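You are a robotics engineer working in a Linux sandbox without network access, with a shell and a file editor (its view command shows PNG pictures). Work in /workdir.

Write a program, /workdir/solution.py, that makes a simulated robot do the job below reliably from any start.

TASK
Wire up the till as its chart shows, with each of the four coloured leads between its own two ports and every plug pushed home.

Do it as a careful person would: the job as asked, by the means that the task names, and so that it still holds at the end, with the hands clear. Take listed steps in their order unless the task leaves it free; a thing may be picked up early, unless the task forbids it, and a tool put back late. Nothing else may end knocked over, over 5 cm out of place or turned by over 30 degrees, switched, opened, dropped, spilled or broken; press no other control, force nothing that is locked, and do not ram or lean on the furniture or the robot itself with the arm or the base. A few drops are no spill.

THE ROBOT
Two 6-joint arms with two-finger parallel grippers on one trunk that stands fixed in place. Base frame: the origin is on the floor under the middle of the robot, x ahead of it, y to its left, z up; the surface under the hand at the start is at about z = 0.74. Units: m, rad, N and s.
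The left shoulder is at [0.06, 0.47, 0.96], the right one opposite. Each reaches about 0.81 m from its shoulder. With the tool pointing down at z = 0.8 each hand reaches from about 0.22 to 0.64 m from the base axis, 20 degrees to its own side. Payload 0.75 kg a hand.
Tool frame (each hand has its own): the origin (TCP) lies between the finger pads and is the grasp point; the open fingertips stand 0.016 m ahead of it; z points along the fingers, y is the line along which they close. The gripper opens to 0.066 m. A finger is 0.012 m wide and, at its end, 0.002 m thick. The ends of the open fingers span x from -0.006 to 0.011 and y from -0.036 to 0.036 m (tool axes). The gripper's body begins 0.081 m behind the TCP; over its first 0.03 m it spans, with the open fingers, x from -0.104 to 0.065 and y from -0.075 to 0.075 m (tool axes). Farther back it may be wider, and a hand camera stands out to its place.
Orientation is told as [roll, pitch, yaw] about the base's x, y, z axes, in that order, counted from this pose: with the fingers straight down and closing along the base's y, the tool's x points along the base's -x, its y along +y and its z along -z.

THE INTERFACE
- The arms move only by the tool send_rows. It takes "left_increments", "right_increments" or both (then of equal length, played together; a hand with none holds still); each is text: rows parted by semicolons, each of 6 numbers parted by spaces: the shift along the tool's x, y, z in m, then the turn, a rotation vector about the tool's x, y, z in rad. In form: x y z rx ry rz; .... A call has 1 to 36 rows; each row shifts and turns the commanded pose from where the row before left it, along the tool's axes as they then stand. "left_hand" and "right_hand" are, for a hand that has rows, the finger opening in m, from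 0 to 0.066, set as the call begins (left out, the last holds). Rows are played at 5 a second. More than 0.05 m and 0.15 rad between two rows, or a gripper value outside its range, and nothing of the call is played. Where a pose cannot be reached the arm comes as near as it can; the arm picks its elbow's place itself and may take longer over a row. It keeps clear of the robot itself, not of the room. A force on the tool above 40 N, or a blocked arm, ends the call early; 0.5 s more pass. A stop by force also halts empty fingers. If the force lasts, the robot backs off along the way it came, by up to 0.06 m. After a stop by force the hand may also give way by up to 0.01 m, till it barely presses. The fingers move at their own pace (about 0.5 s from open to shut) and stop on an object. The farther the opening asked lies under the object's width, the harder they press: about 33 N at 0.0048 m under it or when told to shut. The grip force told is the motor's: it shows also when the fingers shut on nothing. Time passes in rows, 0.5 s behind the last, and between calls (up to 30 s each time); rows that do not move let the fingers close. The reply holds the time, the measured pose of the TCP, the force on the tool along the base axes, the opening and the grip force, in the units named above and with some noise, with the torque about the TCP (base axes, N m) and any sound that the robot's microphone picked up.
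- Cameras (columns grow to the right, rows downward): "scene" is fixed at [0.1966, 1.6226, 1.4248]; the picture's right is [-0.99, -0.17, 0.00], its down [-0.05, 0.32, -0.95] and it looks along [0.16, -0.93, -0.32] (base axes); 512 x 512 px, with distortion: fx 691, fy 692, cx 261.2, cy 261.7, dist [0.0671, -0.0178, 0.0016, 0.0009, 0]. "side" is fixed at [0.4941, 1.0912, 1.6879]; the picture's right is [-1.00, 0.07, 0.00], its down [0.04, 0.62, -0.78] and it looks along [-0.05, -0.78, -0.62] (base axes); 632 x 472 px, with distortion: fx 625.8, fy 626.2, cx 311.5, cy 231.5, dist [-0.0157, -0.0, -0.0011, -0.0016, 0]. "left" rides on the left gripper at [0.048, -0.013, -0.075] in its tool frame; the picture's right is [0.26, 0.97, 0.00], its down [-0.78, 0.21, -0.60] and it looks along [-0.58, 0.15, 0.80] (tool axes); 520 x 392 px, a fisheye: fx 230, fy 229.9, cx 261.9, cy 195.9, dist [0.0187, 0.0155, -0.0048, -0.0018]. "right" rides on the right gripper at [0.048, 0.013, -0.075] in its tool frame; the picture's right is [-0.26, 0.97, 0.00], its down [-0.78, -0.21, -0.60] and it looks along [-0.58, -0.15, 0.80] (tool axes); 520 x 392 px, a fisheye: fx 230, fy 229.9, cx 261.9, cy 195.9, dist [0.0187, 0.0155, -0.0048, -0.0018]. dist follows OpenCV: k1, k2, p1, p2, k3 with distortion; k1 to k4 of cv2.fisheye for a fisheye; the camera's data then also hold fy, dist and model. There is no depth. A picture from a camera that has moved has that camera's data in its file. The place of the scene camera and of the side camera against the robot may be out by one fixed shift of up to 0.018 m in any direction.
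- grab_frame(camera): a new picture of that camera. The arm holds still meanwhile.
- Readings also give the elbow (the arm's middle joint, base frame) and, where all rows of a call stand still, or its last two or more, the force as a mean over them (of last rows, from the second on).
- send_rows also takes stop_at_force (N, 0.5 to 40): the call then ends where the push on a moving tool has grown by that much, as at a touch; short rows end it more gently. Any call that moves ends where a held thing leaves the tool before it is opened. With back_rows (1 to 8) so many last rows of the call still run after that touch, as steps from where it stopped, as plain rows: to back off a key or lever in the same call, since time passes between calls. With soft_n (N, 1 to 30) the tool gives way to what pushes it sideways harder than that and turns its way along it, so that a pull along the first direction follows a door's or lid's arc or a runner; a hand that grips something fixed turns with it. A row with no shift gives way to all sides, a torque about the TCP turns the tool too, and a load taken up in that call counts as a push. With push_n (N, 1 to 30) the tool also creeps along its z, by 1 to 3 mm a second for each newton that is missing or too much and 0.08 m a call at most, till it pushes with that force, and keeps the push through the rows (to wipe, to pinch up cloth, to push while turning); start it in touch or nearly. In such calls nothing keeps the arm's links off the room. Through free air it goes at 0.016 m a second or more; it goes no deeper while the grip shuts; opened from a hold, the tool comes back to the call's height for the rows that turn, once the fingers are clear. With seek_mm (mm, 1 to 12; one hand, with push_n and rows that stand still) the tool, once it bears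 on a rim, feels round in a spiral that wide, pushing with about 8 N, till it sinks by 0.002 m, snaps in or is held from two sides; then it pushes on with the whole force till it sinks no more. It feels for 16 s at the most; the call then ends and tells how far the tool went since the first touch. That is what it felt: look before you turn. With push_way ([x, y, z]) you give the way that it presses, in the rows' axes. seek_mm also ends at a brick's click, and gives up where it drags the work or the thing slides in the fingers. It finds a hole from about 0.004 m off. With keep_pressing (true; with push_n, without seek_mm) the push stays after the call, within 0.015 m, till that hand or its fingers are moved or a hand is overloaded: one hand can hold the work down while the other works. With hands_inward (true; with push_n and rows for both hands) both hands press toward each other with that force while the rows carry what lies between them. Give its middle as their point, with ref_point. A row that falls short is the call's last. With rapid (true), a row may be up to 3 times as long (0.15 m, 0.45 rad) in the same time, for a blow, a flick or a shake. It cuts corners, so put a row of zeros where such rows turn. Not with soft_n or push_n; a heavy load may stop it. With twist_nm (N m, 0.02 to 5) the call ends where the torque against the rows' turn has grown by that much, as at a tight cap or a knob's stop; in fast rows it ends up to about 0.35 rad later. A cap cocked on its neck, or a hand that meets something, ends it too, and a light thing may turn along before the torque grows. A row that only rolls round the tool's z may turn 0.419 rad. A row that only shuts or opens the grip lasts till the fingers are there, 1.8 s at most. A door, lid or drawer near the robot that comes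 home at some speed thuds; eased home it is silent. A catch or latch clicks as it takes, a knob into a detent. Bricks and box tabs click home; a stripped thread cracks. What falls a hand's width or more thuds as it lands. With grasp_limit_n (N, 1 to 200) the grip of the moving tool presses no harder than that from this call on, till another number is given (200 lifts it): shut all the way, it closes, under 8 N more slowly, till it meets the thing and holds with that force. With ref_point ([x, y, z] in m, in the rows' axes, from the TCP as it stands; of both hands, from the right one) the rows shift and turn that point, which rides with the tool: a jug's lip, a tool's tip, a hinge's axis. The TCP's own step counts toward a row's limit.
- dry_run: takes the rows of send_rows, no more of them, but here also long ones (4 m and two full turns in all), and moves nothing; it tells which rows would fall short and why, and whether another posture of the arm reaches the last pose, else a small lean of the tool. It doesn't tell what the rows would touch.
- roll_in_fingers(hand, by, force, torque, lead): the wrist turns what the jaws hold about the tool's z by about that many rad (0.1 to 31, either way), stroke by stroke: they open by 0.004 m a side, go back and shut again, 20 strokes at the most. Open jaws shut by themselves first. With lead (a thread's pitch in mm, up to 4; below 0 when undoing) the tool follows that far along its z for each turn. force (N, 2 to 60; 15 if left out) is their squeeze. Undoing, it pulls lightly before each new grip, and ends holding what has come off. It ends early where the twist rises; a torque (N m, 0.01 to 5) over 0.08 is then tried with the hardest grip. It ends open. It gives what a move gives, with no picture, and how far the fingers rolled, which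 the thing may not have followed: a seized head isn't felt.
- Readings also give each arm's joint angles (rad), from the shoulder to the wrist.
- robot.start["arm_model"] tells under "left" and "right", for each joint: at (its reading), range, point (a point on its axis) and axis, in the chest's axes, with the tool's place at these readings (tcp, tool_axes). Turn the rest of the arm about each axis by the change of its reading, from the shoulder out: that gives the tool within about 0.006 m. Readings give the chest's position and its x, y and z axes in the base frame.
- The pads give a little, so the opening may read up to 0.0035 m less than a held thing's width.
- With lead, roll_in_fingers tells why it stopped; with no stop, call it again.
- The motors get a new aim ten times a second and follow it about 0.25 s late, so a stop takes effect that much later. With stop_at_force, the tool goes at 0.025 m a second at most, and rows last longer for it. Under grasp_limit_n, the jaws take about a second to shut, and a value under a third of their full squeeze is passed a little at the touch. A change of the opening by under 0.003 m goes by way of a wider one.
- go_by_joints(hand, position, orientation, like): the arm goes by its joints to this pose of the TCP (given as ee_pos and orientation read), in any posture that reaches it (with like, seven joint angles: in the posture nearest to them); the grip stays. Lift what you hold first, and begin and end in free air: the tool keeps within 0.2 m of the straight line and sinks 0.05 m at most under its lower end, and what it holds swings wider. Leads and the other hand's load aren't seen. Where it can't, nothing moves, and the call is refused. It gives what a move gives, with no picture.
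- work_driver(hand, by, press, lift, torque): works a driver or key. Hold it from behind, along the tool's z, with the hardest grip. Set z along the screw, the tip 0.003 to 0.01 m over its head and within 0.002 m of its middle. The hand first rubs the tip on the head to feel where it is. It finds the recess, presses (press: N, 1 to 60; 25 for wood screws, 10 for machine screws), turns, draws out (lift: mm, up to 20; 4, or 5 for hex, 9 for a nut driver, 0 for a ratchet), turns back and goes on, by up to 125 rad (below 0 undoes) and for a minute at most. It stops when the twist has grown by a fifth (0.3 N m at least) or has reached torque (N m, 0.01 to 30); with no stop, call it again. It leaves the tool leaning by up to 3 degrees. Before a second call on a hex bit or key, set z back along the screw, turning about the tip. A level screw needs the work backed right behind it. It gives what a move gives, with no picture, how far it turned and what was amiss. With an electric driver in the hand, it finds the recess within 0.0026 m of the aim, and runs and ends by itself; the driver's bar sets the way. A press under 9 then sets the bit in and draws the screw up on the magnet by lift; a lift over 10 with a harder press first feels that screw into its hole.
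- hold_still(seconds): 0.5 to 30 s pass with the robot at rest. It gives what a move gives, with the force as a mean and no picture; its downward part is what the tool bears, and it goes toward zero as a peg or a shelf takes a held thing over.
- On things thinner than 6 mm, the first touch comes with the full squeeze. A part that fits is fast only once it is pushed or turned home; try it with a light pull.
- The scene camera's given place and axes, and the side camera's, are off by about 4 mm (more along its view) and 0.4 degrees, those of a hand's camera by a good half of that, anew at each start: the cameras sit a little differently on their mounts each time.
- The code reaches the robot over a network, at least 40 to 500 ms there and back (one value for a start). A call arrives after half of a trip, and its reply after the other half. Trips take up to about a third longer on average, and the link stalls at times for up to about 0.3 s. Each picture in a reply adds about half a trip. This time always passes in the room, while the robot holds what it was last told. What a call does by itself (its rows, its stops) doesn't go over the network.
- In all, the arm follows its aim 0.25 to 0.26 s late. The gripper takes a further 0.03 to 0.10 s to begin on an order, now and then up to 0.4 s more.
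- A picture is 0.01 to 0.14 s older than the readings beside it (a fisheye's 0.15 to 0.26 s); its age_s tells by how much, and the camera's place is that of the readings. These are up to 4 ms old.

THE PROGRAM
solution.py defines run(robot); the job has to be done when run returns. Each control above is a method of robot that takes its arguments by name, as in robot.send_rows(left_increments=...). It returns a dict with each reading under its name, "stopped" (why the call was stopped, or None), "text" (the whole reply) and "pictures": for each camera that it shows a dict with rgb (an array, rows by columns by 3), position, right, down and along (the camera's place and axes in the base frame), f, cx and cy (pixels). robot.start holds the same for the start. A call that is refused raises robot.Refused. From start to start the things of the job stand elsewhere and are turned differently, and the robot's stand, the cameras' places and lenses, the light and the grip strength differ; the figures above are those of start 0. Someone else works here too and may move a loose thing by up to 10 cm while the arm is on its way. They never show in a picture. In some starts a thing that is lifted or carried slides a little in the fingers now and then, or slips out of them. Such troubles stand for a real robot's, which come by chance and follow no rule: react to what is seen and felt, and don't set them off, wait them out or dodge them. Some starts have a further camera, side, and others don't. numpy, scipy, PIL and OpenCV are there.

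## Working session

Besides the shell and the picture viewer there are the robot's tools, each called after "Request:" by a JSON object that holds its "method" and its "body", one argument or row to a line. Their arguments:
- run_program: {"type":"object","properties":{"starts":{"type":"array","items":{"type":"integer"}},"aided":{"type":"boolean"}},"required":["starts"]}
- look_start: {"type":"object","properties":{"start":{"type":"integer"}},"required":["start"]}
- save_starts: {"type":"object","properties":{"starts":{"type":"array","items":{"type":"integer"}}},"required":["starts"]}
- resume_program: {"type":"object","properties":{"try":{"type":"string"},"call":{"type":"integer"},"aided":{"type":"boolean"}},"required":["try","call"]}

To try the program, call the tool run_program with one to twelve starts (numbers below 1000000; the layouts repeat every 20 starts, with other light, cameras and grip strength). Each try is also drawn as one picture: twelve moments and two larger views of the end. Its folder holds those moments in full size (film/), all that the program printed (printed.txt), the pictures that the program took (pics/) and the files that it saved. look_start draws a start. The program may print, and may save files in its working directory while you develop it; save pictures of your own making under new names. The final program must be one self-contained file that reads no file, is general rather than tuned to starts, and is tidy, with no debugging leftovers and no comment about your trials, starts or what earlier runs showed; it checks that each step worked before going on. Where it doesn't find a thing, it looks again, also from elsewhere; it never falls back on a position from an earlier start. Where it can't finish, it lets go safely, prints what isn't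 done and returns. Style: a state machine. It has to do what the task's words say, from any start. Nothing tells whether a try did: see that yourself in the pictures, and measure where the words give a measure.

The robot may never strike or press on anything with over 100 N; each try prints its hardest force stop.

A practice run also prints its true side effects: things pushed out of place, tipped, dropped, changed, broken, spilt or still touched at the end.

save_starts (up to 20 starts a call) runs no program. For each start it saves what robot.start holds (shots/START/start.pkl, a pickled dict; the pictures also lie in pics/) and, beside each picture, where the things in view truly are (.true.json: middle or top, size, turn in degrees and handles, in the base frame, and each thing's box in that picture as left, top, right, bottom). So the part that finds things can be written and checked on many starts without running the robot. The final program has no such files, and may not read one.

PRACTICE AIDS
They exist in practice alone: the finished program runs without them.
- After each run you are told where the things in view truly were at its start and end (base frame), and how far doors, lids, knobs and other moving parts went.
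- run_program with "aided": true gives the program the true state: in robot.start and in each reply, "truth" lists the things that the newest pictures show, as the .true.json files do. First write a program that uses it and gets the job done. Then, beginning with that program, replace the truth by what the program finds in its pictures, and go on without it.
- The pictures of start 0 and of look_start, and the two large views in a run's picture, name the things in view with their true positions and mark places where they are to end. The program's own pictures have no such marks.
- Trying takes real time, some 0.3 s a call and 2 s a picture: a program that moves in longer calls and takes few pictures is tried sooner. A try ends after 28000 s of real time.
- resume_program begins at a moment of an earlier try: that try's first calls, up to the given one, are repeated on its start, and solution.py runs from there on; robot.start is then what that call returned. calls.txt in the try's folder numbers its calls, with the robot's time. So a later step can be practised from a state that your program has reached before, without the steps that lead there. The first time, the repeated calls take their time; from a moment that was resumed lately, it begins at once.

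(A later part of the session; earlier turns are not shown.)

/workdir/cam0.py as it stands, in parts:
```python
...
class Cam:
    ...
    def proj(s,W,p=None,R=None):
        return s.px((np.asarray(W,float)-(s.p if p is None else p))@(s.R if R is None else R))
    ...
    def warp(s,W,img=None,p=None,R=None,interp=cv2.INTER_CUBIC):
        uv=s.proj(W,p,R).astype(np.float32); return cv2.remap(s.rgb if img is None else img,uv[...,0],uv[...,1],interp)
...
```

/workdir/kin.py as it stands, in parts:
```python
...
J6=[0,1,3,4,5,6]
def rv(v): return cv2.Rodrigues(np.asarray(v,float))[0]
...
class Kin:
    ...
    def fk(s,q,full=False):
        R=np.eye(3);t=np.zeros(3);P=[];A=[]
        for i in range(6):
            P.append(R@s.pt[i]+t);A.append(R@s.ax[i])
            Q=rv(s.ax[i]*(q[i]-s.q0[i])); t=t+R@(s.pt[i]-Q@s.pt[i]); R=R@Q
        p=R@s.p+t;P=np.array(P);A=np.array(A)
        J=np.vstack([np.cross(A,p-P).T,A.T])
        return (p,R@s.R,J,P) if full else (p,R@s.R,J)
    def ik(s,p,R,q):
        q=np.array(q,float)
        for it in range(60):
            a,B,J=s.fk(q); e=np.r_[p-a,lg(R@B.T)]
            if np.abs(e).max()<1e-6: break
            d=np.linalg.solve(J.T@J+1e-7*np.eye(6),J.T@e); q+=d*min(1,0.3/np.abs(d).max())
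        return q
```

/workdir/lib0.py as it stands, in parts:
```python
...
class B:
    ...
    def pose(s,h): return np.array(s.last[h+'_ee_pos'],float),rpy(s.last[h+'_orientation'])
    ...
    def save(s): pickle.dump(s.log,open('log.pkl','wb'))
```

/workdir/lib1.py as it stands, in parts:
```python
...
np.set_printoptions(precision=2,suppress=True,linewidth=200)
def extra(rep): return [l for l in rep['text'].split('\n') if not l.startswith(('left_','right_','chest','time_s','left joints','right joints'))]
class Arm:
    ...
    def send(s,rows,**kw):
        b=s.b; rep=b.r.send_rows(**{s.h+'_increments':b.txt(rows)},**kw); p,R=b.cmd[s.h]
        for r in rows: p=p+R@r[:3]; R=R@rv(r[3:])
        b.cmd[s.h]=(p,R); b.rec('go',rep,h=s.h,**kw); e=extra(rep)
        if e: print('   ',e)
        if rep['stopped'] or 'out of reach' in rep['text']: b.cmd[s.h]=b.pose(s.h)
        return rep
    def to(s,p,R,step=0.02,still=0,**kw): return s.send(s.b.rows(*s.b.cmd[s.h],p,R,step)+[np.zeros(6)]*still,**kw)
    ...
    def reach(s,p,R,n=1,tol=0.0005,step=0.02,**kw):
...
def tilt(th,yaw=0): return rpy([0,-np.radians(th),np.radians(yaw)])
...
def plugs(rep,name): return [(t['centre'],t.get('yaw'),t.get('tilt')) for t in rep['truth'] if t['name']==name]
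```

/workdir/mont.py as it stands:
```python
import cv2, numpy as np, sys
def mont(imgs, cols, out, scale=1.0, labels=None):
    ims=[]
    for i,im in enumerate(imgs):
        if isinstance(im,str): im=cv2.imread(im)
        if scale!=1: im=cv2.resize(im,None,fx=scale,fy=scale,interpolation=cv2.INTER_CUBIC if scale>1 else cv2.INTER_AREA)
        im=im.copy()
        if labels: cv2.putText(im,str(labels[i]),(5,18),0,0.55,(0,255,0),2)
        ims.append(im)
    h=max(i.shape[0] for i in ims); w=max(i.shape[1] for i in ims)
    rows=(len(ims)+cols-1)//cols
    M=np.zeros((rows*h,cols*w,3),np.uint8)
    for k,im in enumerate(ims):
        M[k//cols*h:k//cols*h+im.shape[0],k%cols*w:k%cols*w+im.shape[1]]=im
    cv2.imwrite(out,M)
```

Request:
{"method": "run_program", "body": {
  "starts": [1],
  "aided": true
}}

```text
start 1: the program ran to its end; ended at 46 s after 37 calls; force stops 0; side effects: tw grey lead a is still touched; picture: runs/005_start1/film.png
truly, at the start (base frame, m): red lead middle [0.318, 0.33, 0.752]; red plug middle [0.407, 0.392, 0.756], turned -90.0 degrees; red plug middle [0.407, 0.268, 0.756], turned -90.0 degrees; grey lead middle [0.318, 0.15, 0.752]; grey plug middle [0.406, 0.212, 0.756], turned -90.0 degrees; grey plug middle [0.406, 0.088, 0.756], turned -90.0 degrees; blue lead middle [0.308, -0.08, 0.752]; blue plug middle [0.406, 0.03, 0.756], turned -90.0 degrees; blue plug middle [0.406, -0.19, 0.756], turned -90.0 degrees; yellow lead middle [0.308, -0.355, 0.752]; yellow plug middle [0.408, -0.245, 0.756], turned -90.0 degrees; yellow plug middle [0.408, -0.465, 0.756], turned -90.0 degrees; receipt printer middle [0.537, 0.19, 0.819], turned -90.0 degrees; till kit board middle [0.434, -0.035, 0.759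], turned -90.0 degrees; till computer middle [0.537, -0.05, 0.798], turned -90.0 degrees; customer display middle [0.537, -0.27, 0.842], turned -90.0 degrees
truly, at the end (base frame, m): red lead middle [0.318, 0.33, 0.752]; red plug middle [0.407, 0.392, 0.756], turned -90.0 degrees; red plug middle [0.407, 0.268, 0.756], turned -90.0 degrees; grey lead middle [0.344, 0.134, 0.764]; grey plug middle [0.455, 0.153, 0.79], turned -90.0 degrees; grey plug middle [0.406, 0.088, 0.756], turned -88.0 degrees; blue lead middle [0.308, -0.08, 0.752]; blue plug middle [0.406, 0.03, 0.756], turned -90.0 degrees; blue plug middle [0.406, -0.19, 0.756], turned -90.0 degrees; yellow lead middle [0.308, -0.355, 0.752]; yellow plug middle [0.408, -0.245, 0.756], turned -90.0 degrees; yellow plug middle [0.408, -0.465, 0.756], turned -90.0 degrees; receipt printer middle [0.537, 0.19, 0.819], turned -90.0 degrees; till kit board middle [0.434, -0.035, 0.759], turned -90.0 degrees; backup battery middle [0.537, 0.34, 0.819], turned -90.0 degrees; till computer middle [0.537, -0.05, 0.798], turned -90.0 degrees
reach [[-1.1, -0.5, 0.3]] [-0.17  0.23  0.02] F [-2.9, 3.4, 1.7]
[0.3916, 0.2113, 0.8084] [-0.005, -0.728, 0.009]
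[0.3918, 0.2111, 0.8085] [-0.005, -0.728, 0.009]
[0.3919, 0.2109, 0.8085] [-0.007, -0.728, 0.009]
[0.3921, 0.2108, 0.8085] [-0.007, -0.728, 0.01]
[0.3922, 0.2105, 0.8085] [-0.007, -0.728, 0.01]
[0.3923, 0.2104, 0.8084] [-0.009, -0.728, 0.01]
[0.3924, 0.2103, 0.8084] [-0.009, -0.728, 0.01]
look pre 8 off [-0.18 -2.28 -0.84] [-0.21  0.48 -1.06] sd [1.31 3.11 2.53 0.15 0.84 1.02]
reach [[0.9, -1.1, -0.2], [0.6, -0.5, -1.0], [-0.8, 0.4, -1.6], [-1.5, -0.3, -0.3], [-0.6, 0.7, 0.2]] [-0.13 -0.03  0.1 ] F [-3.2, 3.3, 3.3]
look pre2 9 off [-0.5  -2.46 -1.16] [-0.35  0.56 -0.44] sd [0.81 1.05 2.67 0.08 0.88 0.37]
reach [[0.4, 1.1, 1.2], [0.3, -0.6, -1.3], [-0.0, -1.1, 0.1], [-0.1, 0.2, 0.8]] [ 0.04 -0.02  0.08] F [2.4, -3.8, -5.6]
look down 12 off [-0.41 -2.25 -1.3 ] [-0.08  0.59 -0.73] sd [0.42 0.67 3.36 0.06 1.1  0.23]
0.0169 30.0
look shut 14 off [-0.42 -2.5  -1.8 ] [ 0.03  0.32 -0.57] sd [0.26 0.25 2.43 0.02 0.81 0.06]
[([0.406, 0.212, 0.756], -90.0, 90), ([0.406, 0.088, 0.756], -90.0, 90)]
reach [[-0.2, 0.8, -0.0]] [ 0.03  0.03 -0.06] F [3.3, -4.1, -4.5]
look failed
[([0.406, 0.213, 0.796], -90.0, 90), ([0.406, 0.088, 0.756], -90.0, 90)]
reach [[-1.3, 1.9, -5.1], [-1.2, 0.6, -4.1], [-0.1, 0.1, 0.7], [-0.1, 1.0, 0.2], [1.8, -1.0, 1.8]] [-0.35  0.03  0.17] F [-4.0, 5.3, 1.6]
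look failed
[([0.45, 0.152, 0.791], -90.0, 90), ([0.406, 0.088, 0.756], -89.0, 90)]
reach [[0.5, -0.2, 0.2], [0.2, 0.3, -0.5], [0.4, 0.2, -0.2]] [-0.27  0.03  0.07] F [1.3, -1.6, -4.4]
look failed
[([0.455, 0.153, 0.789], -90.0, 90), ([0.406, 0.088, 0.756], -88.0, 90)]
```

```bash
cd /workdir; ls runs/005_start1/pics/*.png | xargs -n1 basename | tr '\n' ' '; python3 -c "
from mont import *
import glob
fs=[f for f in sorted(glob.glob('runs/005_start1/pics/*left.png')) if '000_' not in f]
mont([cv2.imread(f)[::-1,::-1][40:,20:500] for f in [fs[i] for i in (1,2,3,4,5,6)]],3,'v/a.png',1.3)
"
```

```text
000_left.png 000_right.png 000_scene.png 000_side.png 014_left.png 021_left.png 026_left.png 029_left.png 031_left.png 038_left.png 043_left.png 044_side.png 
```

View /workdir/v/a.png

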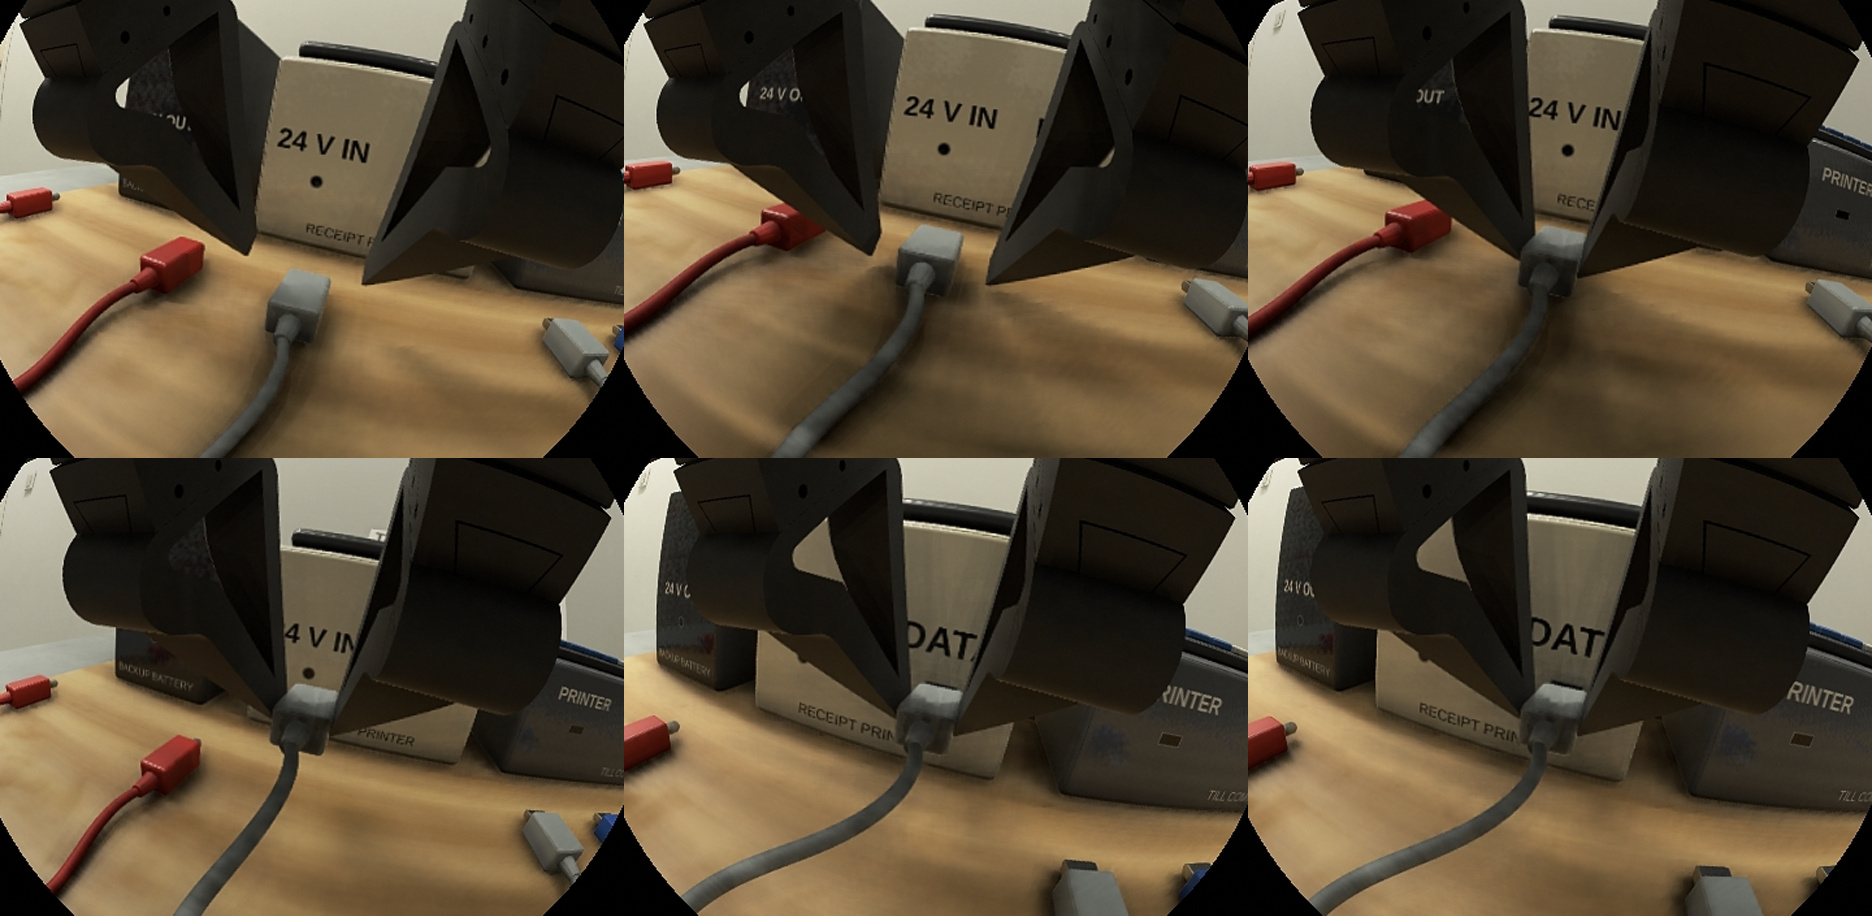

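```bash
cd /workdir; tail -4 runs/005_start1/calls.txt; cat >> lib1.py <<'E'
def resume(robot,run,s):
    L=pickle.load(open(f'/workdir/runs/{run}/log.pkl','rb')); st=pickle.load(open(f'/workdir/shots/{s}/start.pkl','rb'))
    print(list(robot.start)); b=B(robot); b.cmd=dict(L[-1][3]); return b,st
def show(b,h,name,tag=''):
    r=b.last; print(tag,'t',r['time_s'],'p',np.array(r[h+'_ee_pos'])*1000,'o',np.degrees(r[h+'_orientation']),'F',r[h+'_wrist_force'],'M',r[h+'_moment'],r[h+'_opening'],plugs(r,name)[:1])
E
cat > e5.py <<'E'
import sys; sys.path.insert(0,'/workdir')
from lib1 import *
def run(robot):
    b,st=resume(robot,'005_start1',1); h='left'; a=Arm(b,h,Kin(st,h)); n='grey plug'
    show(b,h,n)
    for i in range(14):
        p,R=b.cmd[h]; a.to(p+[0.0025,0,0],R); show(b,h,n,i)
    rep=b.pic(h); print(plugs(rep,n))
    for i in range(9):
        p,R=b.cmd[h]; a.to(p-[0.005,0,0],R); show(b,h,n,i)
    rep=b.pic(h); print(plugs(rep,n))
    b.save()
E
cp e5.py solution.py
```

```text
34 43.5 s send_rows
35 44.6 s send_rows
36 45.0 s grab_frame
37 45.5 s grab_frame
```

Request:
{"method": "resume_program", "body": {
  "try": "005_start1",
  "call": 35,
  "aided": true
}}

```text
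start 1: the program ran to its end; ended at 70 s after 25 calls; force stops 1, the hardest at 40 N; side effects: tw grey lead a is still touched; picture: runs/006_start1/film.png
truly, at the start (base frame, m): red lead middle [0.318, 0.33, 0.752]; red plug middle [0.407, 0.392, 0.756], turned -90.0 degrees; red plug middle [0.407, 0.268, 0.756], turned -90.0 degrees; grey lead middle [0.318, 0.15, 0.752]; grey plug middle [0.406, 0.212, 0.756], turned -90.0 degrees; grey plug middle [0.406, 0.088, 0.756], turned -90.0 degrees; blue lead middle [0.308, -0.08, 0.752]; blue plug middle [0.406, 0.03, 0.756], turned -90.0 degrees; blue plug middle [0.406, -0.19, 0.756], turned -90.0 degrees; yellow lead middle [0.308, -0.355, 0.752]; yellow plug middle [0.408, -0.245, 0.756], turned -90.0 degrees; yellow plug middle [0.408, -0.465, 0.756], turned -90.0 degrees; receipt printer middle [0.537, 0.19, 0.819], turned -90.0 degrees; till kit board middle [0.434, -0.035, 0.759], turned -90.0 degrees; till computer middle [0.537, -0.05, 0.798], turned -90.0 degrees; customer display middle [0.537, -0.27, 0.842], turned -90.0 degrees
truly, at the end (base frame, m): red lead middle [0.318, 0.33, 0.752]; red plug middle [0.407, 0.392, 0.756], turned -90.0 degrees; red plug middle [0.407, 0.268, 0.756], turned -90.0 degrees; grey lead middle [0.33, 0.128, 0.761]; grey plug middle [0.431, 0.154, 0.781], turned -89.0 degrees; grey plug middle [0.406, 0.087, 0.756], turned -86.0 degrees; blue lead middle [0.308, -0.08, 0.752]; blue plug middle [0.407, 0.03, 0.756], turned -90.0 degrees; blue plug middle [0.407, -0.19, 0.756], turned -90.0 degrees; yellow lead middle [0.308, -0.355, 0.752]; yellow plug middle [0.409, -0.245, 0.756], turned -90.0 degrees; yellow plug middle [0.409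, -0.465, 0.756], turned -90.0 degrees; receipt printer middle [0.537, 0.189, 0.819], turned -90.0 degrees; till kit board middle [0.434, -0.035, 0.759], turned -90.0 degrees; backup battery middle [0.537, 0.34, 0.819], turned -90.0 degrees; till computer middle [0.537, -0.05, 0.798], turned -90.0 degrees
.9, 3.3, 4.0] M [-0.03, -0.04, -0.03] 0.0169 [([0.467, 0.152, 0.792], -89.0, 88)]
    ['stops so far: 1, the hardest at 40 N']
11 t 56.9 p [456.4 155.8 807.1] o [ -0.63 -41.37   2.01] F [-8.1, 4.5, 2.9] M [0.08, -0.08, 0.03] 0.0169 [([0.467, 0.152, 0.792], -89.0, 88)]
    ['stops so far: 1, the hardest at 40 N']
12 t 58.0 p [456.5 155.8 807.1] o [ -0.4  -41.31   1.66] F [-12.5, 7.6, 5.6] M [0.14, -0.17, 0.03] 0.0169 [([0.467, 0.153, 0.791], -89.0, 88)]
    ['stops so far: 1, the hardest at 40 N']
13 t 59.1 p [456.7 155.7 807.1] o [ -0.4  -41.02   1.78] F [-19.8, 13.1, 7.5] M [0.13, -0.1, -0.06] 0.0169 [([0.467, 0.152, 0.792], -89.0, 88)]
[([0.467, 0.152, 0.792], -89.0, 88), ([0.406, 0.087, 0.756], -86.0, 90)]
    ['stops so far: 1, the hardest at 40 N']
0 t 60.9 p [456.4 155.5 807.2] o [ -0.69 -41.08   2.29] F [-8.3, 4.4, 4.7] M [-0.04, 0.05, -0.04] 0.0169 [([0.467, 0.152, 0.792], -89.0, 88)]
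    ['stops so far: 1, the hardest at 40 N']
1 t 62.0 p [456.2 155.6 807.1] o [ -0.69 -41.48   2.01] F [2.6, -1.6, -0.1] M [-0.08, -0.06, -0.09] 0.0169 [([0.467, 0.152, 0.791], -89.0, 89)]
    ['stops so far: 1, the hardest at 40 N']
2 t 63.1 p [455.9 156.3 807.1] o [ -0.4  -41.88   1.49] F [12.5, -8.7, -1.8] M [-0.04, -0.16, -0.05] 0.0169 [([0.467, 0.153, 0.791], -89.0, 89)]
    ['stops so far: 1, the hardest at 40 N']
3 t 64.1 p [452.2 157.2 807.2] o [ -0.57 -41.88   1.72] F [15.4, -7.9, -3.1] M [-0.19, -0.09, -0.2] 0.0169 [([0.463, 0.154, 0.791], -89.0, 89)]
    ['heard: pop', 'stops so far: 1, the hardest at 40 N']
4 t 65.2 p [442.3 156.1 804.8] o [ -0.52 -41.48   1.66] F [2.3, -3.5, -2.4] M [-0.03, -0.02, -0.11] 0.0169 [([0.453, 0.153, 0.789], -89.0, 89)]
    ['stops so far: 1, the hardest at 40 N']
5 t 66.2 p [435.3 157.5 800.6] o [ -0.29 -41.02   1.72] F [3.7, -4.1, -2.8] M [-0.16, 0.11, -0.09] 0.0169 [([0.446, 0.154, 0.785], -89.0, 88)]
    ['stops so far: 1, the hardest at 40 N']
6 t 67.3 p [430.9 157.6 798.4] o [ -0.11 -40.91   1.49] F [4.3, -4.9, -3.7] M [-0.15, 0.1, -0.03] 0.0169 [([0.441, 0.154, 0.782], -89.0, 88)]
    ['stops so far: 1, the hardest at 40 N']
7 t 68.3 p [425.4 157.4 796.5] o [  0.29 -40.79   1.2 ] F [5.1, -4.8, -5.7] M [-0.15, 0.08, -0.13] 0.0169 [([0.436, 0.154, 0.78], -89.0, 88)]
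    ['stops so far: 1, the hardest at 40 N']
8 t 69.4 p [420.8 157.7 796.9] o [  0.17 -40.79   1.32] F [5.1, -5.0, -4.9] M [-0.14, 0.13, -0.09] 0.0169 [([0.431, 0.154, 0.781], -89.0, 88)]
[([0.431, 0.154, 0.781], -89.0, 88), ([0.406, 0.087, 0.756], -86.0, 90)]
```

```bash
cd /workdir; head -22 runs/006_start1/printed.txt | grep -v "^    \['stops so far" | cut -c1-250; sed -i "s/if not l.startswith(('left_','right_','chest','time_s',/if not l.startswith(('stops so far','left_','right_','chest','time_s',/" lib1.py
```

```text
['stopped', 'text', 'time_s', 'left_ee_pos', 'left_orientation', 'left_wrist_force', 'left_moment', 'left_opening', 'left_grip_force', 'left_joint angles', 'left_elbow', 'right_ee_pos', 'right_orientation', 'right_wrist_force', 'right_moment', 'right
 t 43.3 p [444.1 156.5 805.1] o [ -0.23 -42.28   0.69] F [0.7, 1.2, -4.0] M [-0.12, 0.06, -0.16] 0.0169 [([0.455, 0.153, 0.79], -90.0, 90)]
0 t 44.7 p [445.  155.8 806.5] o [ -0.34 -42.28   0.63] F [-0.6, 0.5, -3.9] M [-0.03, 0.0, -0.07] 0.0169 [([0.456, 0.152, 0.791], -90.0, 90)]
1 t 45.8 p [446.5 156.3 806.9] o [ -0.34 -42.28   0.69] F [-1.1, 2.0, -5.3] M [0.14, 0.01, 0.08] 0.0169 [([0.457, 0.153, 0.791], -90.0, 89)]
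2 t 46.9 p [447.3 155.9 807.7] o [ -0.4  -42.11   0.92] F [-5.6, 4.9, -6.0] M [0.19, 0.14, 0.08] 0.0169 [([0.458, 0.152, 0.792], -90.0, 89)]
3 t 47.9 p [447.7 155.7 807.9] o [ -0.63 -41.88   1.2 ] F [-10.6, 8.0, -4.1] M [0.2, 0.19, 0.08] 0.0169 [([0.458, 0.152, 0.792], -90.0, 89)]
4 t 49.0 p [448.1 155.5 807.8] o [ -0.69 -41.71   1.43] F [-15.5, 10.2, -3.5] M [0.2, 0.25, 0.09] 0.0169 [([0.459, 0.152, 0.792], -90.0, 89)]
5 t 50.1 p [449.6 156.5 807.9] o [ -0.69 -41.6    1.72] F [-13.5, 8.6, -2.8] M [0.22, 0.36, 0.16] 0.0169 [([0.46, 0.153, 0.792], -90.0, 89)]
6 t 51.2 p [451.5 156.5 807.4] o [ -0.63 -41.6    1.6 ] F [-17.6, 11.0, -2.8] M [0.29, 0.24, 0.2] 0.0169 [([0.462, 0.153, 0.792], -90.0, 89)]
    ['heard: snap']
7 t 52.2 p [454.8 156.3 807.2] o [ -0.69 -41.6    1.72] F [-16.0, 10.8, -1.8] M [0.22, 0.24, 0.22] 0.0169 [([0.465, 0.153, 0.792], -90.0, 88)]
8 t 53.3 p [456.2 156.2 807.2] o [ -0.69 -41.71   1.6 ] F [-18.4, 9.8, -0.9] M [0.32, 0.18, 0.19] 0.0169 [([0.467, 0.153, 0.792], -90.0, 88)]
9 t 54.4 p [456.5 156.  807.1] o [ -0.8  -41.42   1.78] F [-27.5, 17.4, 3.5] M [0.18, 0.15, 0.1] 0.0169 [([0.467, 0.153, 0.792], -89.0, 88)]
10 t 55.9 p [456.5 155.7 807.1] o [ -0.69 -41.31   2.06] F [-5.9, 3.3, 4.0] M [-0.03, -0.04, -0.03] 0.0169 [([0.467, 0.152, 0.792], -89.0, 88)]
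11 t 56.9 p [456.4 155.8 807.1] o [ -0.63 -41.37   2.01] F [-8.1, 4.5, 2.9] M [0.08, -0.08, 0.03] 0.0169 [([0.467, 0.152, 0.792], -89.0, 88)]
12 t 58.0 p [456.5 155.8 807.1] o [ -0.4  -41.31   1.66] F [-12.5, 7.6, 5.6] M [0.14, -0.17, 0.03] 0.0169 [([0.467, 0.153, 0.791], -89.0, 88)]
13 t 59.1 p [456.7 155.7 807.1] o [ -0.4  -41.02   1.78] F [-19.8, 13.1, 7.5] M [0.13, -0.1, -0.06] 0.0169 [([0.467, 0.152, 0.792], -89.0, 88)]
[([0.467, 0.152, 0.792], -89.0, 88), ([0.406, 0.087, 0.756], -86.0, 90)]
```

```bash
cd /workdir; sed -i 's/\.0622/.0642/g; s/,\.011\([123]\),\.00/,.013\1,.00/g' trk0.py; grep -n "LINES=" -A1 trk0.py | cut -c1-400; cat > e6.py <<'E'
import sys; sys.path.insert(0,'/workdir')
from lib1 import *
import io,contextlib
def run(robot):
    b,st=resume(robot,'005_start1',1); h='left'; a=Arm(b,h,Kin(st,h)); n='grey plug'
    P=np.array([0.4425,0.1563,0.8069]); R=tilt(42,0.8)
    for seek in(0,4):
      for dy,dz in[(0,0),(1.5,0),(-1.5,0),(0,1.5),(0,-1.5),(3,0),(0,-3),(-2,2)]:
        with contextlib.redirect_stdout(io.StringIO()):
            a.reach(P+[-0.004,dy/1000,dz/1000],R,1);a.reach(P+[0,dy/1000,dz/1000],R,6,tol=0.0006)
        print('seek',seek,'start',(b.pose(h)[0]-P)*1000,plugs(b.last,n)[0]); t=b.last['time_s']
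        kw=dict(seek_mm=seek) if seek else {}
        a.send([np.zeros(6)]*(12 if not seek else 3),push_n=15,push_way=(R.T@[1,0,0]).tolist(),**kw)
        print('   end',(b.pose(h)[0]-P)*1000,np.degrees(b.last[h+'_orientation']),'F',b.last[h+'_wrist_force'],plugs(b.last,n)[0],'dt %.1f'%(b.last['time_s']-t))
        b.cmd[h]=b.pose(h)
        with contextlib.redirect_stdout(io.StringIO()):
            p,Q=b.pose(h); a.to(p-[0.025,0,-0.003],Q,0.004)
            p,Q=b.pose(h); o=b.last[h+'_orientation']
            b.rec('gbj',robot.go_by_joints(hand=h,position=p.tolist(),orientation=o,like=b.last[h+'_joint angles'])); b.cmd[h]=(p,Q)
    b.save()
E
cp e6.py solution.py
```

```text
5:LINES=[['24 V OUT',.37515,.0642,.00842,1,1],['24 V IN',.26117,.0642,.0113,1,-1],['DATA',.18917,.0642,.01166,1,-1],['PRINTER',.07015,.0642,.00855,1,1],['DISPLAY',-.01485,.0642,.00884,1,1],['SCANNER',-.09982,.0642,.00757,1,1],['VIDEO',-.23482,.0642,.01129,1,1],['DATA',-.36985,.0642,.01166,1,-1],
6- ['BACKUP BATTERY',.3751,.0133,.00566,0,1],['RECEIPT PRINTER',.2251,.0133,.0057,0,-1],['TILL COMPUTER',-.0148,.0132,.00635,0,1],['CUSTOMER DISPLAY',-.2348,.0131,.00501,0,1],['BARCODE SCANNER',-.3697,.0133,.00498,0,-1]]
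```

Request:
{"method": "resume_program", "body": {
  "try": "005_start1",
  "call": 35,
  "aided": true
}}

```text
start 1: the program ran to its end; ended at 327 s after 153 calls; force stops 0; side effects: tw grey lead a is still touched; picture: runs/007_start1/film.png
truly, at the start (base frame, m): red lead middle [0.318, 0.33, 0.752]; red plug middle [0.407, 0.392, 0.756], turned -90.0 degrees; red plug middle [0.407, 0.268, 0.756], turned -90.0 degrees; grey lead middle [0.318, 0.15, 0.752]; grey plug middle [0.406, 0.212, 0.756], turned -90.0 degrees; grey plug middle [0.406, 0.088, 0.756], turned -90.0 degrees; blue lead middle [0.308, -0.08, 0.752]; blue plug middle [0.406, 0.03, 0.756], turned -90.0 degrees; blue plug middle [0.406, -0.19, 0.756], turned -90.0 degrees; yellow lead middle [0.308, -0.355, 0.752]; yellow plug middle [0.408, -0.245, 0.756], turned -90.0 degrees; yellow plug middle [0.408, -0.465, 0.756], turned -90.0 degrees; receipt printer middle [0.537, 0.19, 0.819], turned -90.0 degrees; till kit board middle [0.434, -0.035, 0.759], turned -90.0 degrees; till computer middle [0.537, -0.05, 0.798], turned -90.0 degrees; customer display middle [0.537, -0.27, 0.842], turned -90.0 degrees
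truly, at the end (base frame, m): red lead middle [0.318, 0.33, 0.752]; red plug middle [0.408, 0.392, 0.756], turned -90.0 degrees; red plug middle [0.408, 0.268, 0.756], turned -90.0 degrees; grey lead middle [0.341, 0.121, 0.766]; grey plug middle [0.448, 0.153, 0.792], turned -90.0 degrees; grey plug middle [0.41, 0.082, 0.756], turned -76.0 degrees; blue lead middle [0.308, -0.08, 0.752]; blue plug middle [0.407, 0.03, 0.756], turned -90.0 degrees; blue plug middle [0.407, -0.19, 0.756], turned -90.0 degrees; yellow lead middle [0.308, -0.355, 0.752]; yellow plug middle [0.409, -0.245, 0.756], turned -90.0 degrees; yellow plug middle [0.409, -0.465, 0.756], turned -90.0 degrees; receipt printer middle [0.525, 0.182, 0.819], turned -98.0 degrees; till kit board middle [0.436, -0.036, 0.759], turned -90.0 degrees; backup battery middle [0.54, 0.339, 0.819], turned -90.0 degrees; till computer middle [0.539, -0.051, 0.798], turned -90.0 degrees
.0, 89)
    ['the left tool went since the first touch: [0.0012, -0.0001, -0.006]']
   end [15.3 -9.5  1.2] [ -1.26 -39.02  -0.97] F [-14.5, -1.8, -5.2] ([0.467, 0.143, 0.793], -92.0, 85) dt 19.0
seek 4 start [ 2.9  2.2 -0.2] ([0.455, 0.156, 0.791], -88.0, 89)
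    ['the left tool went since the first touch: [0.014, -0.0039, 0.0005]', 'stopped in row 3 (left hand): it sank and bears again, or is held from two sides; the commanded pose is now the measured one']
   end [16.9 -2.7 -0.5] [ -0.29 -39.3   -2.41] F [-2.9, 1.2, 2.0] ([0.469, 0.15, 0.791], -92.0, 89) dt 8.5
seek 4 start [-0.4 -0.5  0.2] ([0.452, 0.153, 0.792], -89.0, 89)
    ['the left tool went since the first touch: [0.006, -0.0012, -0.0001]', 'heard: snap', 'stopped in row 3 (left hand): it sank and bears again, or is held from two sides; the commanded pose is now the measured one']
   end [17.4 -8.9  9.8] [ -0.29 -42.11   0.8 ] F [0.3, -0.9, -4.3] ([0.47, 0.144, 0.802], -90.0, 89) dt 4.7
seek 4 start [ 0.  -0.4 -1.1] ([0.452, 0.153, 0.791], -90.0, 90)
    ['the left tool went since the first touch: [0.0187, -0.007, 0.0034]', 'stopped in row 3 (left hand): it sank and bears again, or is held from two sides; the commanded pose is now the measured one']
   end [17.2 -7.1  1.5] [ -0.4  -33.29  -0.11] F [-1.2, -0.9, -1.1] ([0.468, 0.145, 0.793], -90.0, 83) dt 4.6
seek 4 start [-1.5  0.8 -1.5] ([0.45, 0.154, 0.79], -90.0, 92)
    ['the left tool went since the first touch: [0.0192, -0.009, 0.0008]', 'stopped in row 3 (left hand): it sank and bears again, or is held from two sides; the commanded pose is now the measured one']
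   end [17.2 -8.2 -1.1] [  1.43 -40.51  -1.09] F [-1.2, 1.1, 3.3] ([0.469, 0.145, 0.791], -91.0, 90) dt 7.5
seek 4 start [-0.2 -2.4 -1.6] ([0.452, 0.15, 0.79], -90.0, 91)
    ['the left tool went since the first touch: [0.0064, -0.001, 0.0004]', 'heard: snap', 'stopped in row 3 (left hand): it sank and bears again, or is held from two sides; the commanded pose is now the measured one']
   end [ 6.2 -3.6 -1.1] [  1.2  -41.37  -0.4 ] F [-2.3, 2.3, 1.8] ([0.458, 0.149, 0.791], -90.0, 91) dt 5.9
seek 4 start [-0.6 -2.3  1.3] ([0.451, 0.15, 0.793], -90.0, 91)
    ['the left tool went since the first touch: [0.0061, 0.0012, 0.0027]', 'heard: snap', 'stopped in row 3 (left hand): it sank and bears again, or is held from two sides; the commanded pose is now the measured one']
   end [ 19.3 -11.5  16.4] [  0.11 -41.6    0.4 ] F [-0.2, -1.4, -3.5] ([0.472, 0.141, 0.808], -91.0, 89) dt 14.2
```

```bash
cd /workdir; tail -n +2 runs/007_start1/printed.txt | cut -c1-330
```

```text
seek 0 start [ 0.4 -1.7  1.3] ([0.454, 0.151, 0.792], -90.0, 90)
   end [ 5.3 -2.7  3.8] [ -1.2  -41.08   2.23] F [-19.3, 7.8, 3.2] ([0.458, 0.15, 0.795], -89.0, 89) dt 3.3
seek 0 start [-0.5  1.8  0.2] ([0.453, 0.155, 0.791], -90.0, 89)
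   end [ 5.5 -1.4  3.6] [ -0.97 -40.91   1.78] F [-20.4, 6.6, 2.4] ([0.458, 0.151, 0.795], -90.0, 89) dt 3.3
seek 0 start [ 0.2 -1.9  0.6] ([0.453, 0.151, 0.792], -90.0, 89)
   end [ 5.7 -3.1  3.6] [ -0.92 -41.02   2.06] F [-19.5, 6.8, 3.0] ([0.458, 0.15, 0.795], -89.0, 89) dt 3.2
seek 0 start [ 0.1 -0.5  1.2] ([0.453, 0.152, 0.793], -90.0, 89)
    ['heard: snap']
   end [14.4 -0.4 -0.4] [ -0.11 -41.48   1.43] F [-21.9, 13.0, 10.2] ([0.467, 0.153, 0.791], -89.0, 89) dt 3.2
seek 0 start [-0.3  0.9 -2.6] ([0.453, 0.154, 0.789], -90.0, 90)
   end [ 6.1  0.8 -8.1] [  0.29 -40.79   0.63] F [-20.7, 8.8, 8.8] ([0.459, 0.154, 0.783], -89.0, 90) dt 3.3
seek 0 start [ 0.   3.3 -0.2] ([0.453, 0.156, 0.791], -90.0, 91)
   end [5.9 3.1 2.9] [ -0.97 -41.37   2.52] F [-19.4, 7.5, 3.1] ([0.459, 0.156, 0.794], -88.0, 91) dt 3.3
seek 0 start [-0.7  1.3 -4. ] ([0.452, 0.154, 0.787], -90.0, 91)
   end [ 6.6 -3.2 -8.3] [ -0.29 -40.91   1.09] F [-18.8, 8.2, 8.0] ([0.459, 0.15, 0.783], -89.0, 90) dt 3.4
seek 0 start [ 0.4 -2.2  2.4] ([0.453, 0.151, 0.794], -90.0, 91)
    ['heard: snap']
   end [15.2 -0.8 -0.6] [  0.97 -41.48   0.34] F [-19.6, 10.2, 11.0] ([0.468, 0.152, 0.791], -90.0, 89) dt 3.3
seek 4 start [-0.1  0.  -0.1] ([0.453, 0.153, 0.791], -90.0, 90)
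    ['the left tool went since the first touch: [0.0098, 0.0043, 0.0007]', 'heard: snap', 'stopped in row 3 (left hand): it sank and bears again, or is held from two sides; the commanded pose is now the measured one']
   end [15.4  0.9  5.5] [ -0.69 -39.19   0.57] F [0.5, -2.4, -3.6] ([0.467, 0.154, 0.796], -91.0, 79) dt 17.9
seek 4 start [1.5 1.7 0. ] ([0.454, 0.155, 0.791], -88.0, 89)
    ['the left tool went since the first touch: [0.0012, -0.0001, -0.006]']
   end [15.3 -9.5  1.2] [ -1.26 -39.02  -0.97] F [-14.5, -1.8, -5.2] ([0.467, 0.143, 0.793], -92.0, 85) dt 19.0
seek 4 start [ 2.9  2.2 -0.2] ([0.455, 0.156, 0.791], -88.0, 89)
    ['the left tool went since the first touch: [0.014, -0.0039, 0.0005]', 'stopped in row 3 (left hand): it sank and bears again, or is held from two sides; the commanded pose is now the measured one']
   end [16.9 -2.7 -0.5] [ -0.29 -39.3   -2.41] F [-2.9, 1.2, 2.0] ([0.469, 0.15, 0.791], -92.0, 89) dt 8.5
seek 4 start [-0.4 -0.5  0.2] ([0.452, 0.153, 0.792], -89.0, 89)
    ['the left tool went since the first touch: [0.006, -0.0012, -0.0001]', 'heard: snap', 'stopped in row 3 (left hand): it sank and bears again, or is held from two sides; the commanded pose is now the measured one']
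   end [17.4 -8.9  9.8] [ -0.29 -42.11   0.8 ] F [0.3, -0.9, -4.3] ([0.47, 0.144, 0.802], -90.0, 89) dt 4.7
seek 4 start [ 0.  -0.4 -1.1] ([0.452, 0.153, 0.791], -90.0, 90)
    ['the left tool went since the first touch: [0.0187, -0.007, 0.0034]', 'stopped in row 3 (left hand): it sank and bears again, or is held from two sides; the commanded pose is now the measured one']
   end [17.2 -7.1  1.5] [ -0.4  -33.29  -0.11] F [-1.2, -0.9, -1.1] ([0.468, 0.145, 0.793], -90.0, 83) dt 4.6
seek 4 start [-1.5  0.8 -1.5] ([0.45, 0.154, 0.79], -90.0, 92)
    ['the left tool went since the first touch: [0.0192, -0.009, 0.0008]', 'stopped in row 3 (left hand): it sank and bears again, or is held from two sides; the commanded pose is now the measured one']
   end [17.2 -8.2 -1.1] [  1.43 -40.51  -1.09] F [-1.2, 1.1, 3.3] ([0.469, 0.145, 0.791], -91.0, 90) dt 7.5
seek 4 start [-0.2 -2.4 -1.6] ([0.452, 0.15, 0.79], -90.0, 91)
    ['the left tool went since the first touch: [0.0064, -0.001, 0.0004]', 'heard: snap', 'stopped in row 3 (left hand): it sank and bears again, or is held from two sides; the commanded pose is now the measured one']
   end [ 6.2 -3.6 -1.1] [  1.2  -41.37  -0.4 ] F [-2.3, 2.3, 1.8] ([0.458, 0.149, 0.791], -90.0, 91) dt 5.9
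seek 4 start [-0.6 -2.3  1.3] ([0.451, 0.15, 0.793], -90.0, 91)
    ['the left tool went since the first touch: [0.0061, 0.0012, 0.0027]', 'heard: snap', 'stopped in row 3 (left hand): it sank and bears again, or is held from two sides; the commanded pose is now the measured one']
   end [ 19.3 -11.5  16.4] [  0.11 -41.6    0.4 ] F [-0.2, -1.4, -3.5] ([0.472, 0.141, 0.808], -91.0, 89) dt 14.2
```

```bash
cd /workdir; python3 - <<'E'
import pickle,numpy as np
from trk0 import *; from mont import *
_,D=pickle.load(open('ba.pkl','rb'))
PL=[('red',.427,-.075),('red',.303,-.075),('grey',.247,-.076),('grey',.123,-.076),('blue',.065,-.076),('blue',-.155,-.076),('yellow',-.21,-.074),('yellow',-.43,-.074)]
ims=[];lab=[]
for name in('red','grey','blue','yellow'):
    C=[]
    for n,y,x in PL:
        if n!=name: continue
        for k,(c,p,R,l,M) in enumerate(D):
            p=p+[0,0,0.002]; X=np.array([x,y,.007]); uv=c.proj(X,p,R); d=X-p
            if 40<uv[0]<480 and 35<uv[1]<130 and np.linalg.norm(d)<0.16: C.append((abs(d[1])/np.linalg.norm(d),k,X,p))
    C.sort(key=lambda t:t[0])
    for t in [C[0],C[len(C)//3],C[2*len(C)//3],C[-2],C[-1]]:
        _,k,X,p=t; c,_,R,_,_=D[k]; z=(X-p)/np.linalg.norm(X-p); r=np.cross(z,[0,0,1]); r/=np.linalg.norm(r); dn=np.cross(z,r)
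        u,v=np.meshgrid(np.arange(-170,170)*0.0002,np.arange(-125,125)*0.0002)
        ims.append(c.warp(X+u[...,None]*r+v[...,None]*dn,None,p,R)[...,::-1]); lab.append(k)
mont(ims,5,'v/a.png',1,lab)
E
```

```text
(no output)
```

View /workdir/v/a.png

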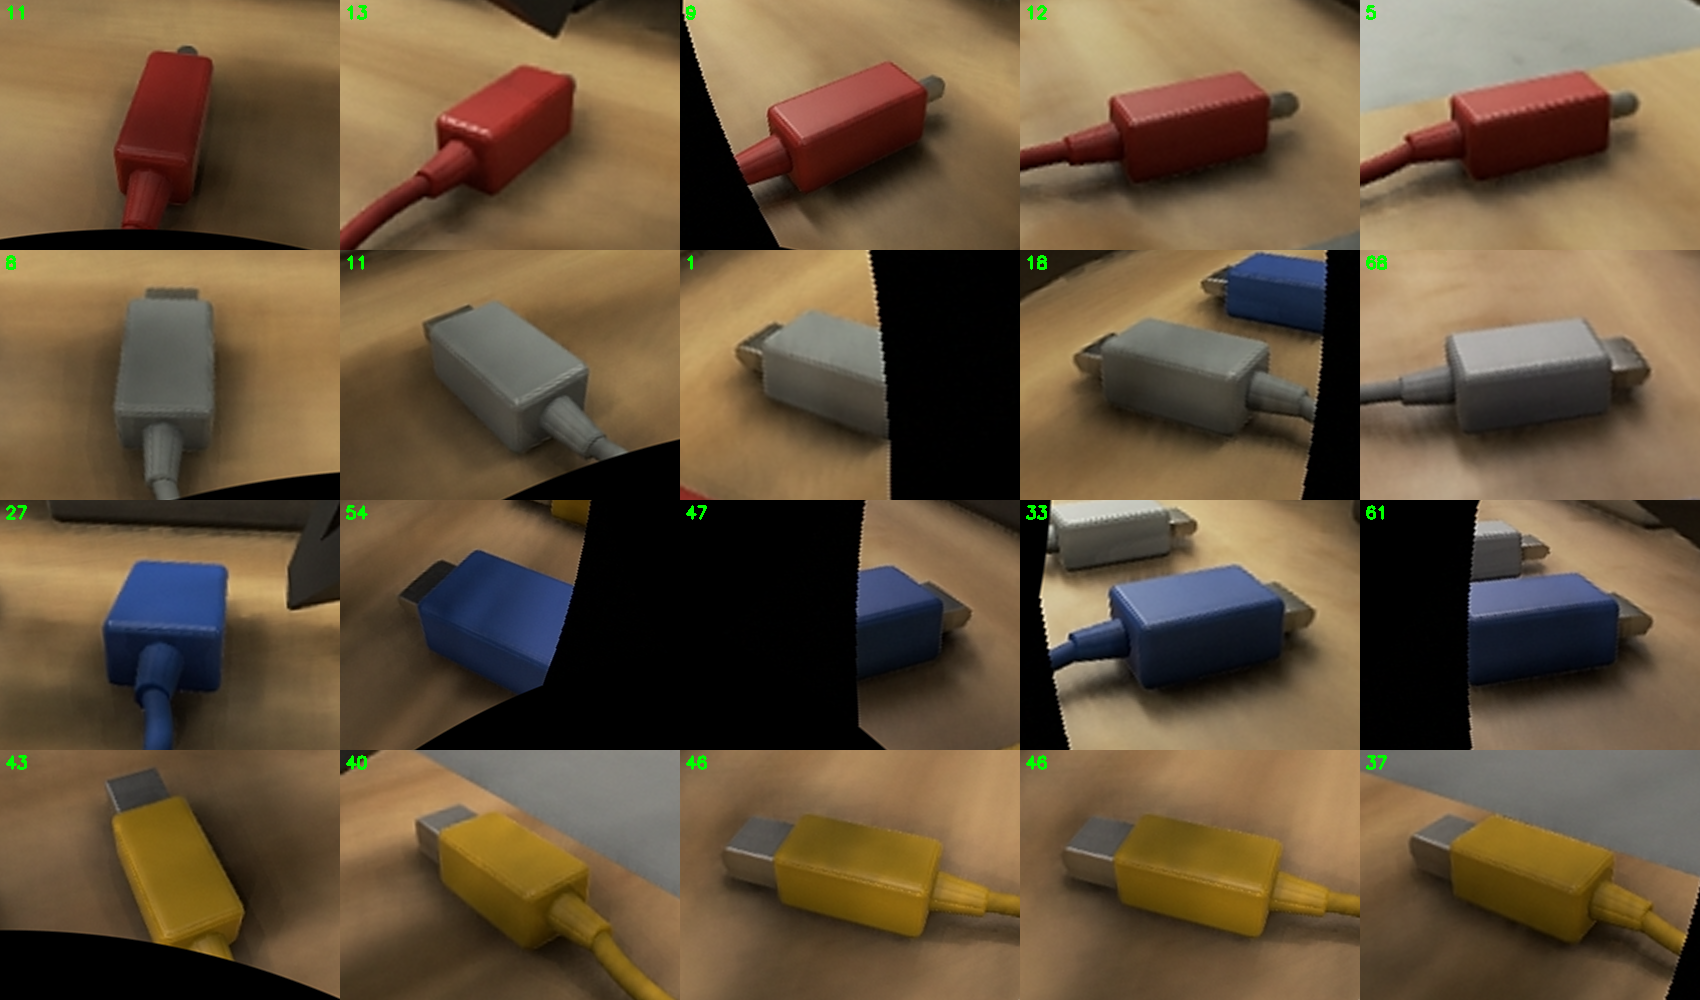

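```bash
cd /workdir; cat > an1.py <<'E'
import pickle,numpy as np
from lib1 import *
_,D=pickle.load(open('ba.pkl','rb'))
for s,h in((1,'left'),(0,'right')):
    K=Kin(pickle.load(open(f'shots/{s}/start.pkl','rb')),h); L=pickle.load(open(f'runs/003_start{s}/log.pkl','rb')); O=[]
    for i,(k,kw,rep,cmd) in enumerate(L):
        if k!='pic' or (s==0 and i>22): continue
        c=Cam(rep['pictures'][h]); y,fx,by=kw['tag']; d=[d for d in D if np.allclose(d[0].p,c.p)]
        if not d: continue
        d=d[0]; q=np.array(L[i-1][2][h+'_joint angles'])[J6]; qp=np.array(L[i-3 if i>3 else i-1][2][h+'_joint angles'])[J6]; p,R,J=K.fk(q); Jc=J.copy(); Jc[:3]+=np.cross(J[3:].T,c.p-p).T
        O.append((c,np.array([fx,by,.749]),Jc,d[4],R,np.sign(q-qp)))
    for model in('none','joint','cart','joint+mount','joint+mount+backlash'):
        def f(x):
            o=[]
            for c,kit,Jc,M,R,sg in O:
                e=np.zeros(6)
                if 'joint' in model: e=Jc@x[:6]
                if 'backlash' in model: e=e+Jc@(x[15:21]*sg)
                if 'mount' in model or model=='cart': e=e+np.r_[R@x[6:9],R@x[9:12]]
                o.append((c.proj(np.array([m[0] for m in M])+x[12:15],c.p-kit+e[:3],rv(e[3:])@c.R)-np.array([m[1] for m in M])).ravel())
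            return np.concatenate(o+[x[:6]/.05*.3,x[6:9]/.003*.3,x[9:12]/(.05 if model=='cart' else .005)*.3,x[12:15]/.003*.3,x[15:]/.02*.3])
        r=least_squares(f,np.zeros(21),x_scale='jac'); print(s,len(O),model,'rms px %.2f'%np.sqrt(np.mean(r.fun**2)),(r.x*1000).round(0))
K=Kin(pickle.load(open(f'shots/1/start.pkl','rb')),'left'); L=pickle.load(open('runs/006_start1/log.pkl','rb'))[:10]; A=[];T=[]
for k,kw,rep,cmd in L:
    q=np.array(rep['left_joint angles'])[J6]; A.append(K.ik(*cmd['left'],q)-q); T.append(-K.fk(q)[2].T@np.array(rep['left_wrist_force']+rep['left_moment']))
for a,t in zip(A,T): print((a*1000).round(0),t)
E
python3 an1.py; python3 - <<'E'
import pickle,numpy as np,cv2
from mont import *
ims=[]
for s in range(12):
    st=pickle.load(open(f'/workdir/shots/{s}/start.pkl','rb')); im=st['pictures']['right']['rgb'][115:200,:,::-1]
    ims.append(cv2.resize((255*(np.hstack([im[:,160:220],im[:,315:375]])/255.)**0.6).astype(np.uint8),None,fx=3,fy=3,interpolation=cv2.INTER_CUBIC))
mont(ims,4,'v/a.png')
E
```

```text
1 35 none rms px 1.79 [ 0.  0.  0.  0.  0.  0.  0.  0.  0.  0.  0.  0. -2. -2. -1.  0.  0.  0.  0.  0.  0.]
1 35 joint rms px 0.40 [ -0.   0.  -3.   2.  13. -12.   0.   0.   0.   0.  -0.  -0.  -1.  -0.   0.   0.   0.   0.   0.   0.   0.]
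1 35 cart rms px 1.39 [  0.   0.   0.   0.   0.   0.   8.   2.  10. -12. -16.   8.  -1.   1. -12.   0.   0.   0.   0.   0.   0.]
1 35 joint+mount rms px 0.33 [-0.  0. -3.  2. 14. -6. -1.  1. -2. -3. -3.  5. -1.  1.  3.  0.  0.  0.  0.  0.  0.]
1 35 joint+mount+backlash rms px 0.31 [ 0.  1. -3.  2. 13. -7. -1.  1. -2. -3. -2.  3. -2.  1.  2. -0. -0. -1. -0. -0. -0.]
0 10 none rms px 3.42 [ 0.  0.  0.  0.  0.  0.  0.  0.  0.  0.  0.  0. -4.  8. -1.  0.  0.  0.  0.  0.  0.]
0 10 joint rms px 0.33 [-17.  -1. -15.  16.  11.  32.  -0.  -0.   0.  -0.  -0.  -0.   7.  -3.   5.   0.   0.   0.   0.   0.   0.]
0 10 cart rms px 1.49 [  0.   0.   0.   0.   0.   0.   1.  -2.   3.  14. -10.  63.  -1.  -2.  -2.   0.   0.   0.   0.   0.   0.]
0 10 joint+mount rms px 0.29 [-15.  -1. -13.  17.  11.  34.   1.   0.  -0.   3.   0.  -0.   6.  -2.   4.   0.   0.   0.   0.   0.   0.]
0 10 joint+mount+backlash rms px 0.23 [-18.   9. -21.  11.  13.  35.   4.  -1.   0.  -2.   5.  -0.   6.  -3.  -1.  -0.   0.   0.   3.   1.   1.]
[ -0. -36. -14.   5.  -6.  -9.] [-0.07 -1.99 -1.34 -0.29 -0.22  0.03]
[ -0. -32. -17.   2.  -6.  -6.] [ 0.51 -3.04 -2.43 -0.54  0.17  0.03]
[ -5. -29. -21.  -7.  -6.  -4.] [ 0.22 -4.28 -4.66 -1.09  0.43  0.07]
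[ -8. -25. -23. -16.  -4.  -2.] [-0.15 -4.23 -6.26 -1.48  0.85  0.07]
[-10. -21. -28. -22.  -2.  -3.] [-0.82 -4.71 -7.93 -1.94  1.05  0.06]
[-12. -20. -30. -22.   0.  -8.] [-0.73 -4.08 -6.88 -1.77  0.93  0.03]
[-13. -21. -32. -22.   0.  -7.] [-1.01 -4.77 -8.55 -2.11  1.31  0.04]
[-10. -20. -31. -22.   1.  -7.] [-0.52 -4.04 -7.76 -1.94  1.4  -0.02]
[-13. -19. -33. -18.   1. -12.] [-1.7  -3.75 -7.83 -1.92  1.22  0.07]
[-16. -17. -37. -25.   3. -13.] [ -1.63  -3.24 -10.82  -2.57   2.32   0.04]
```

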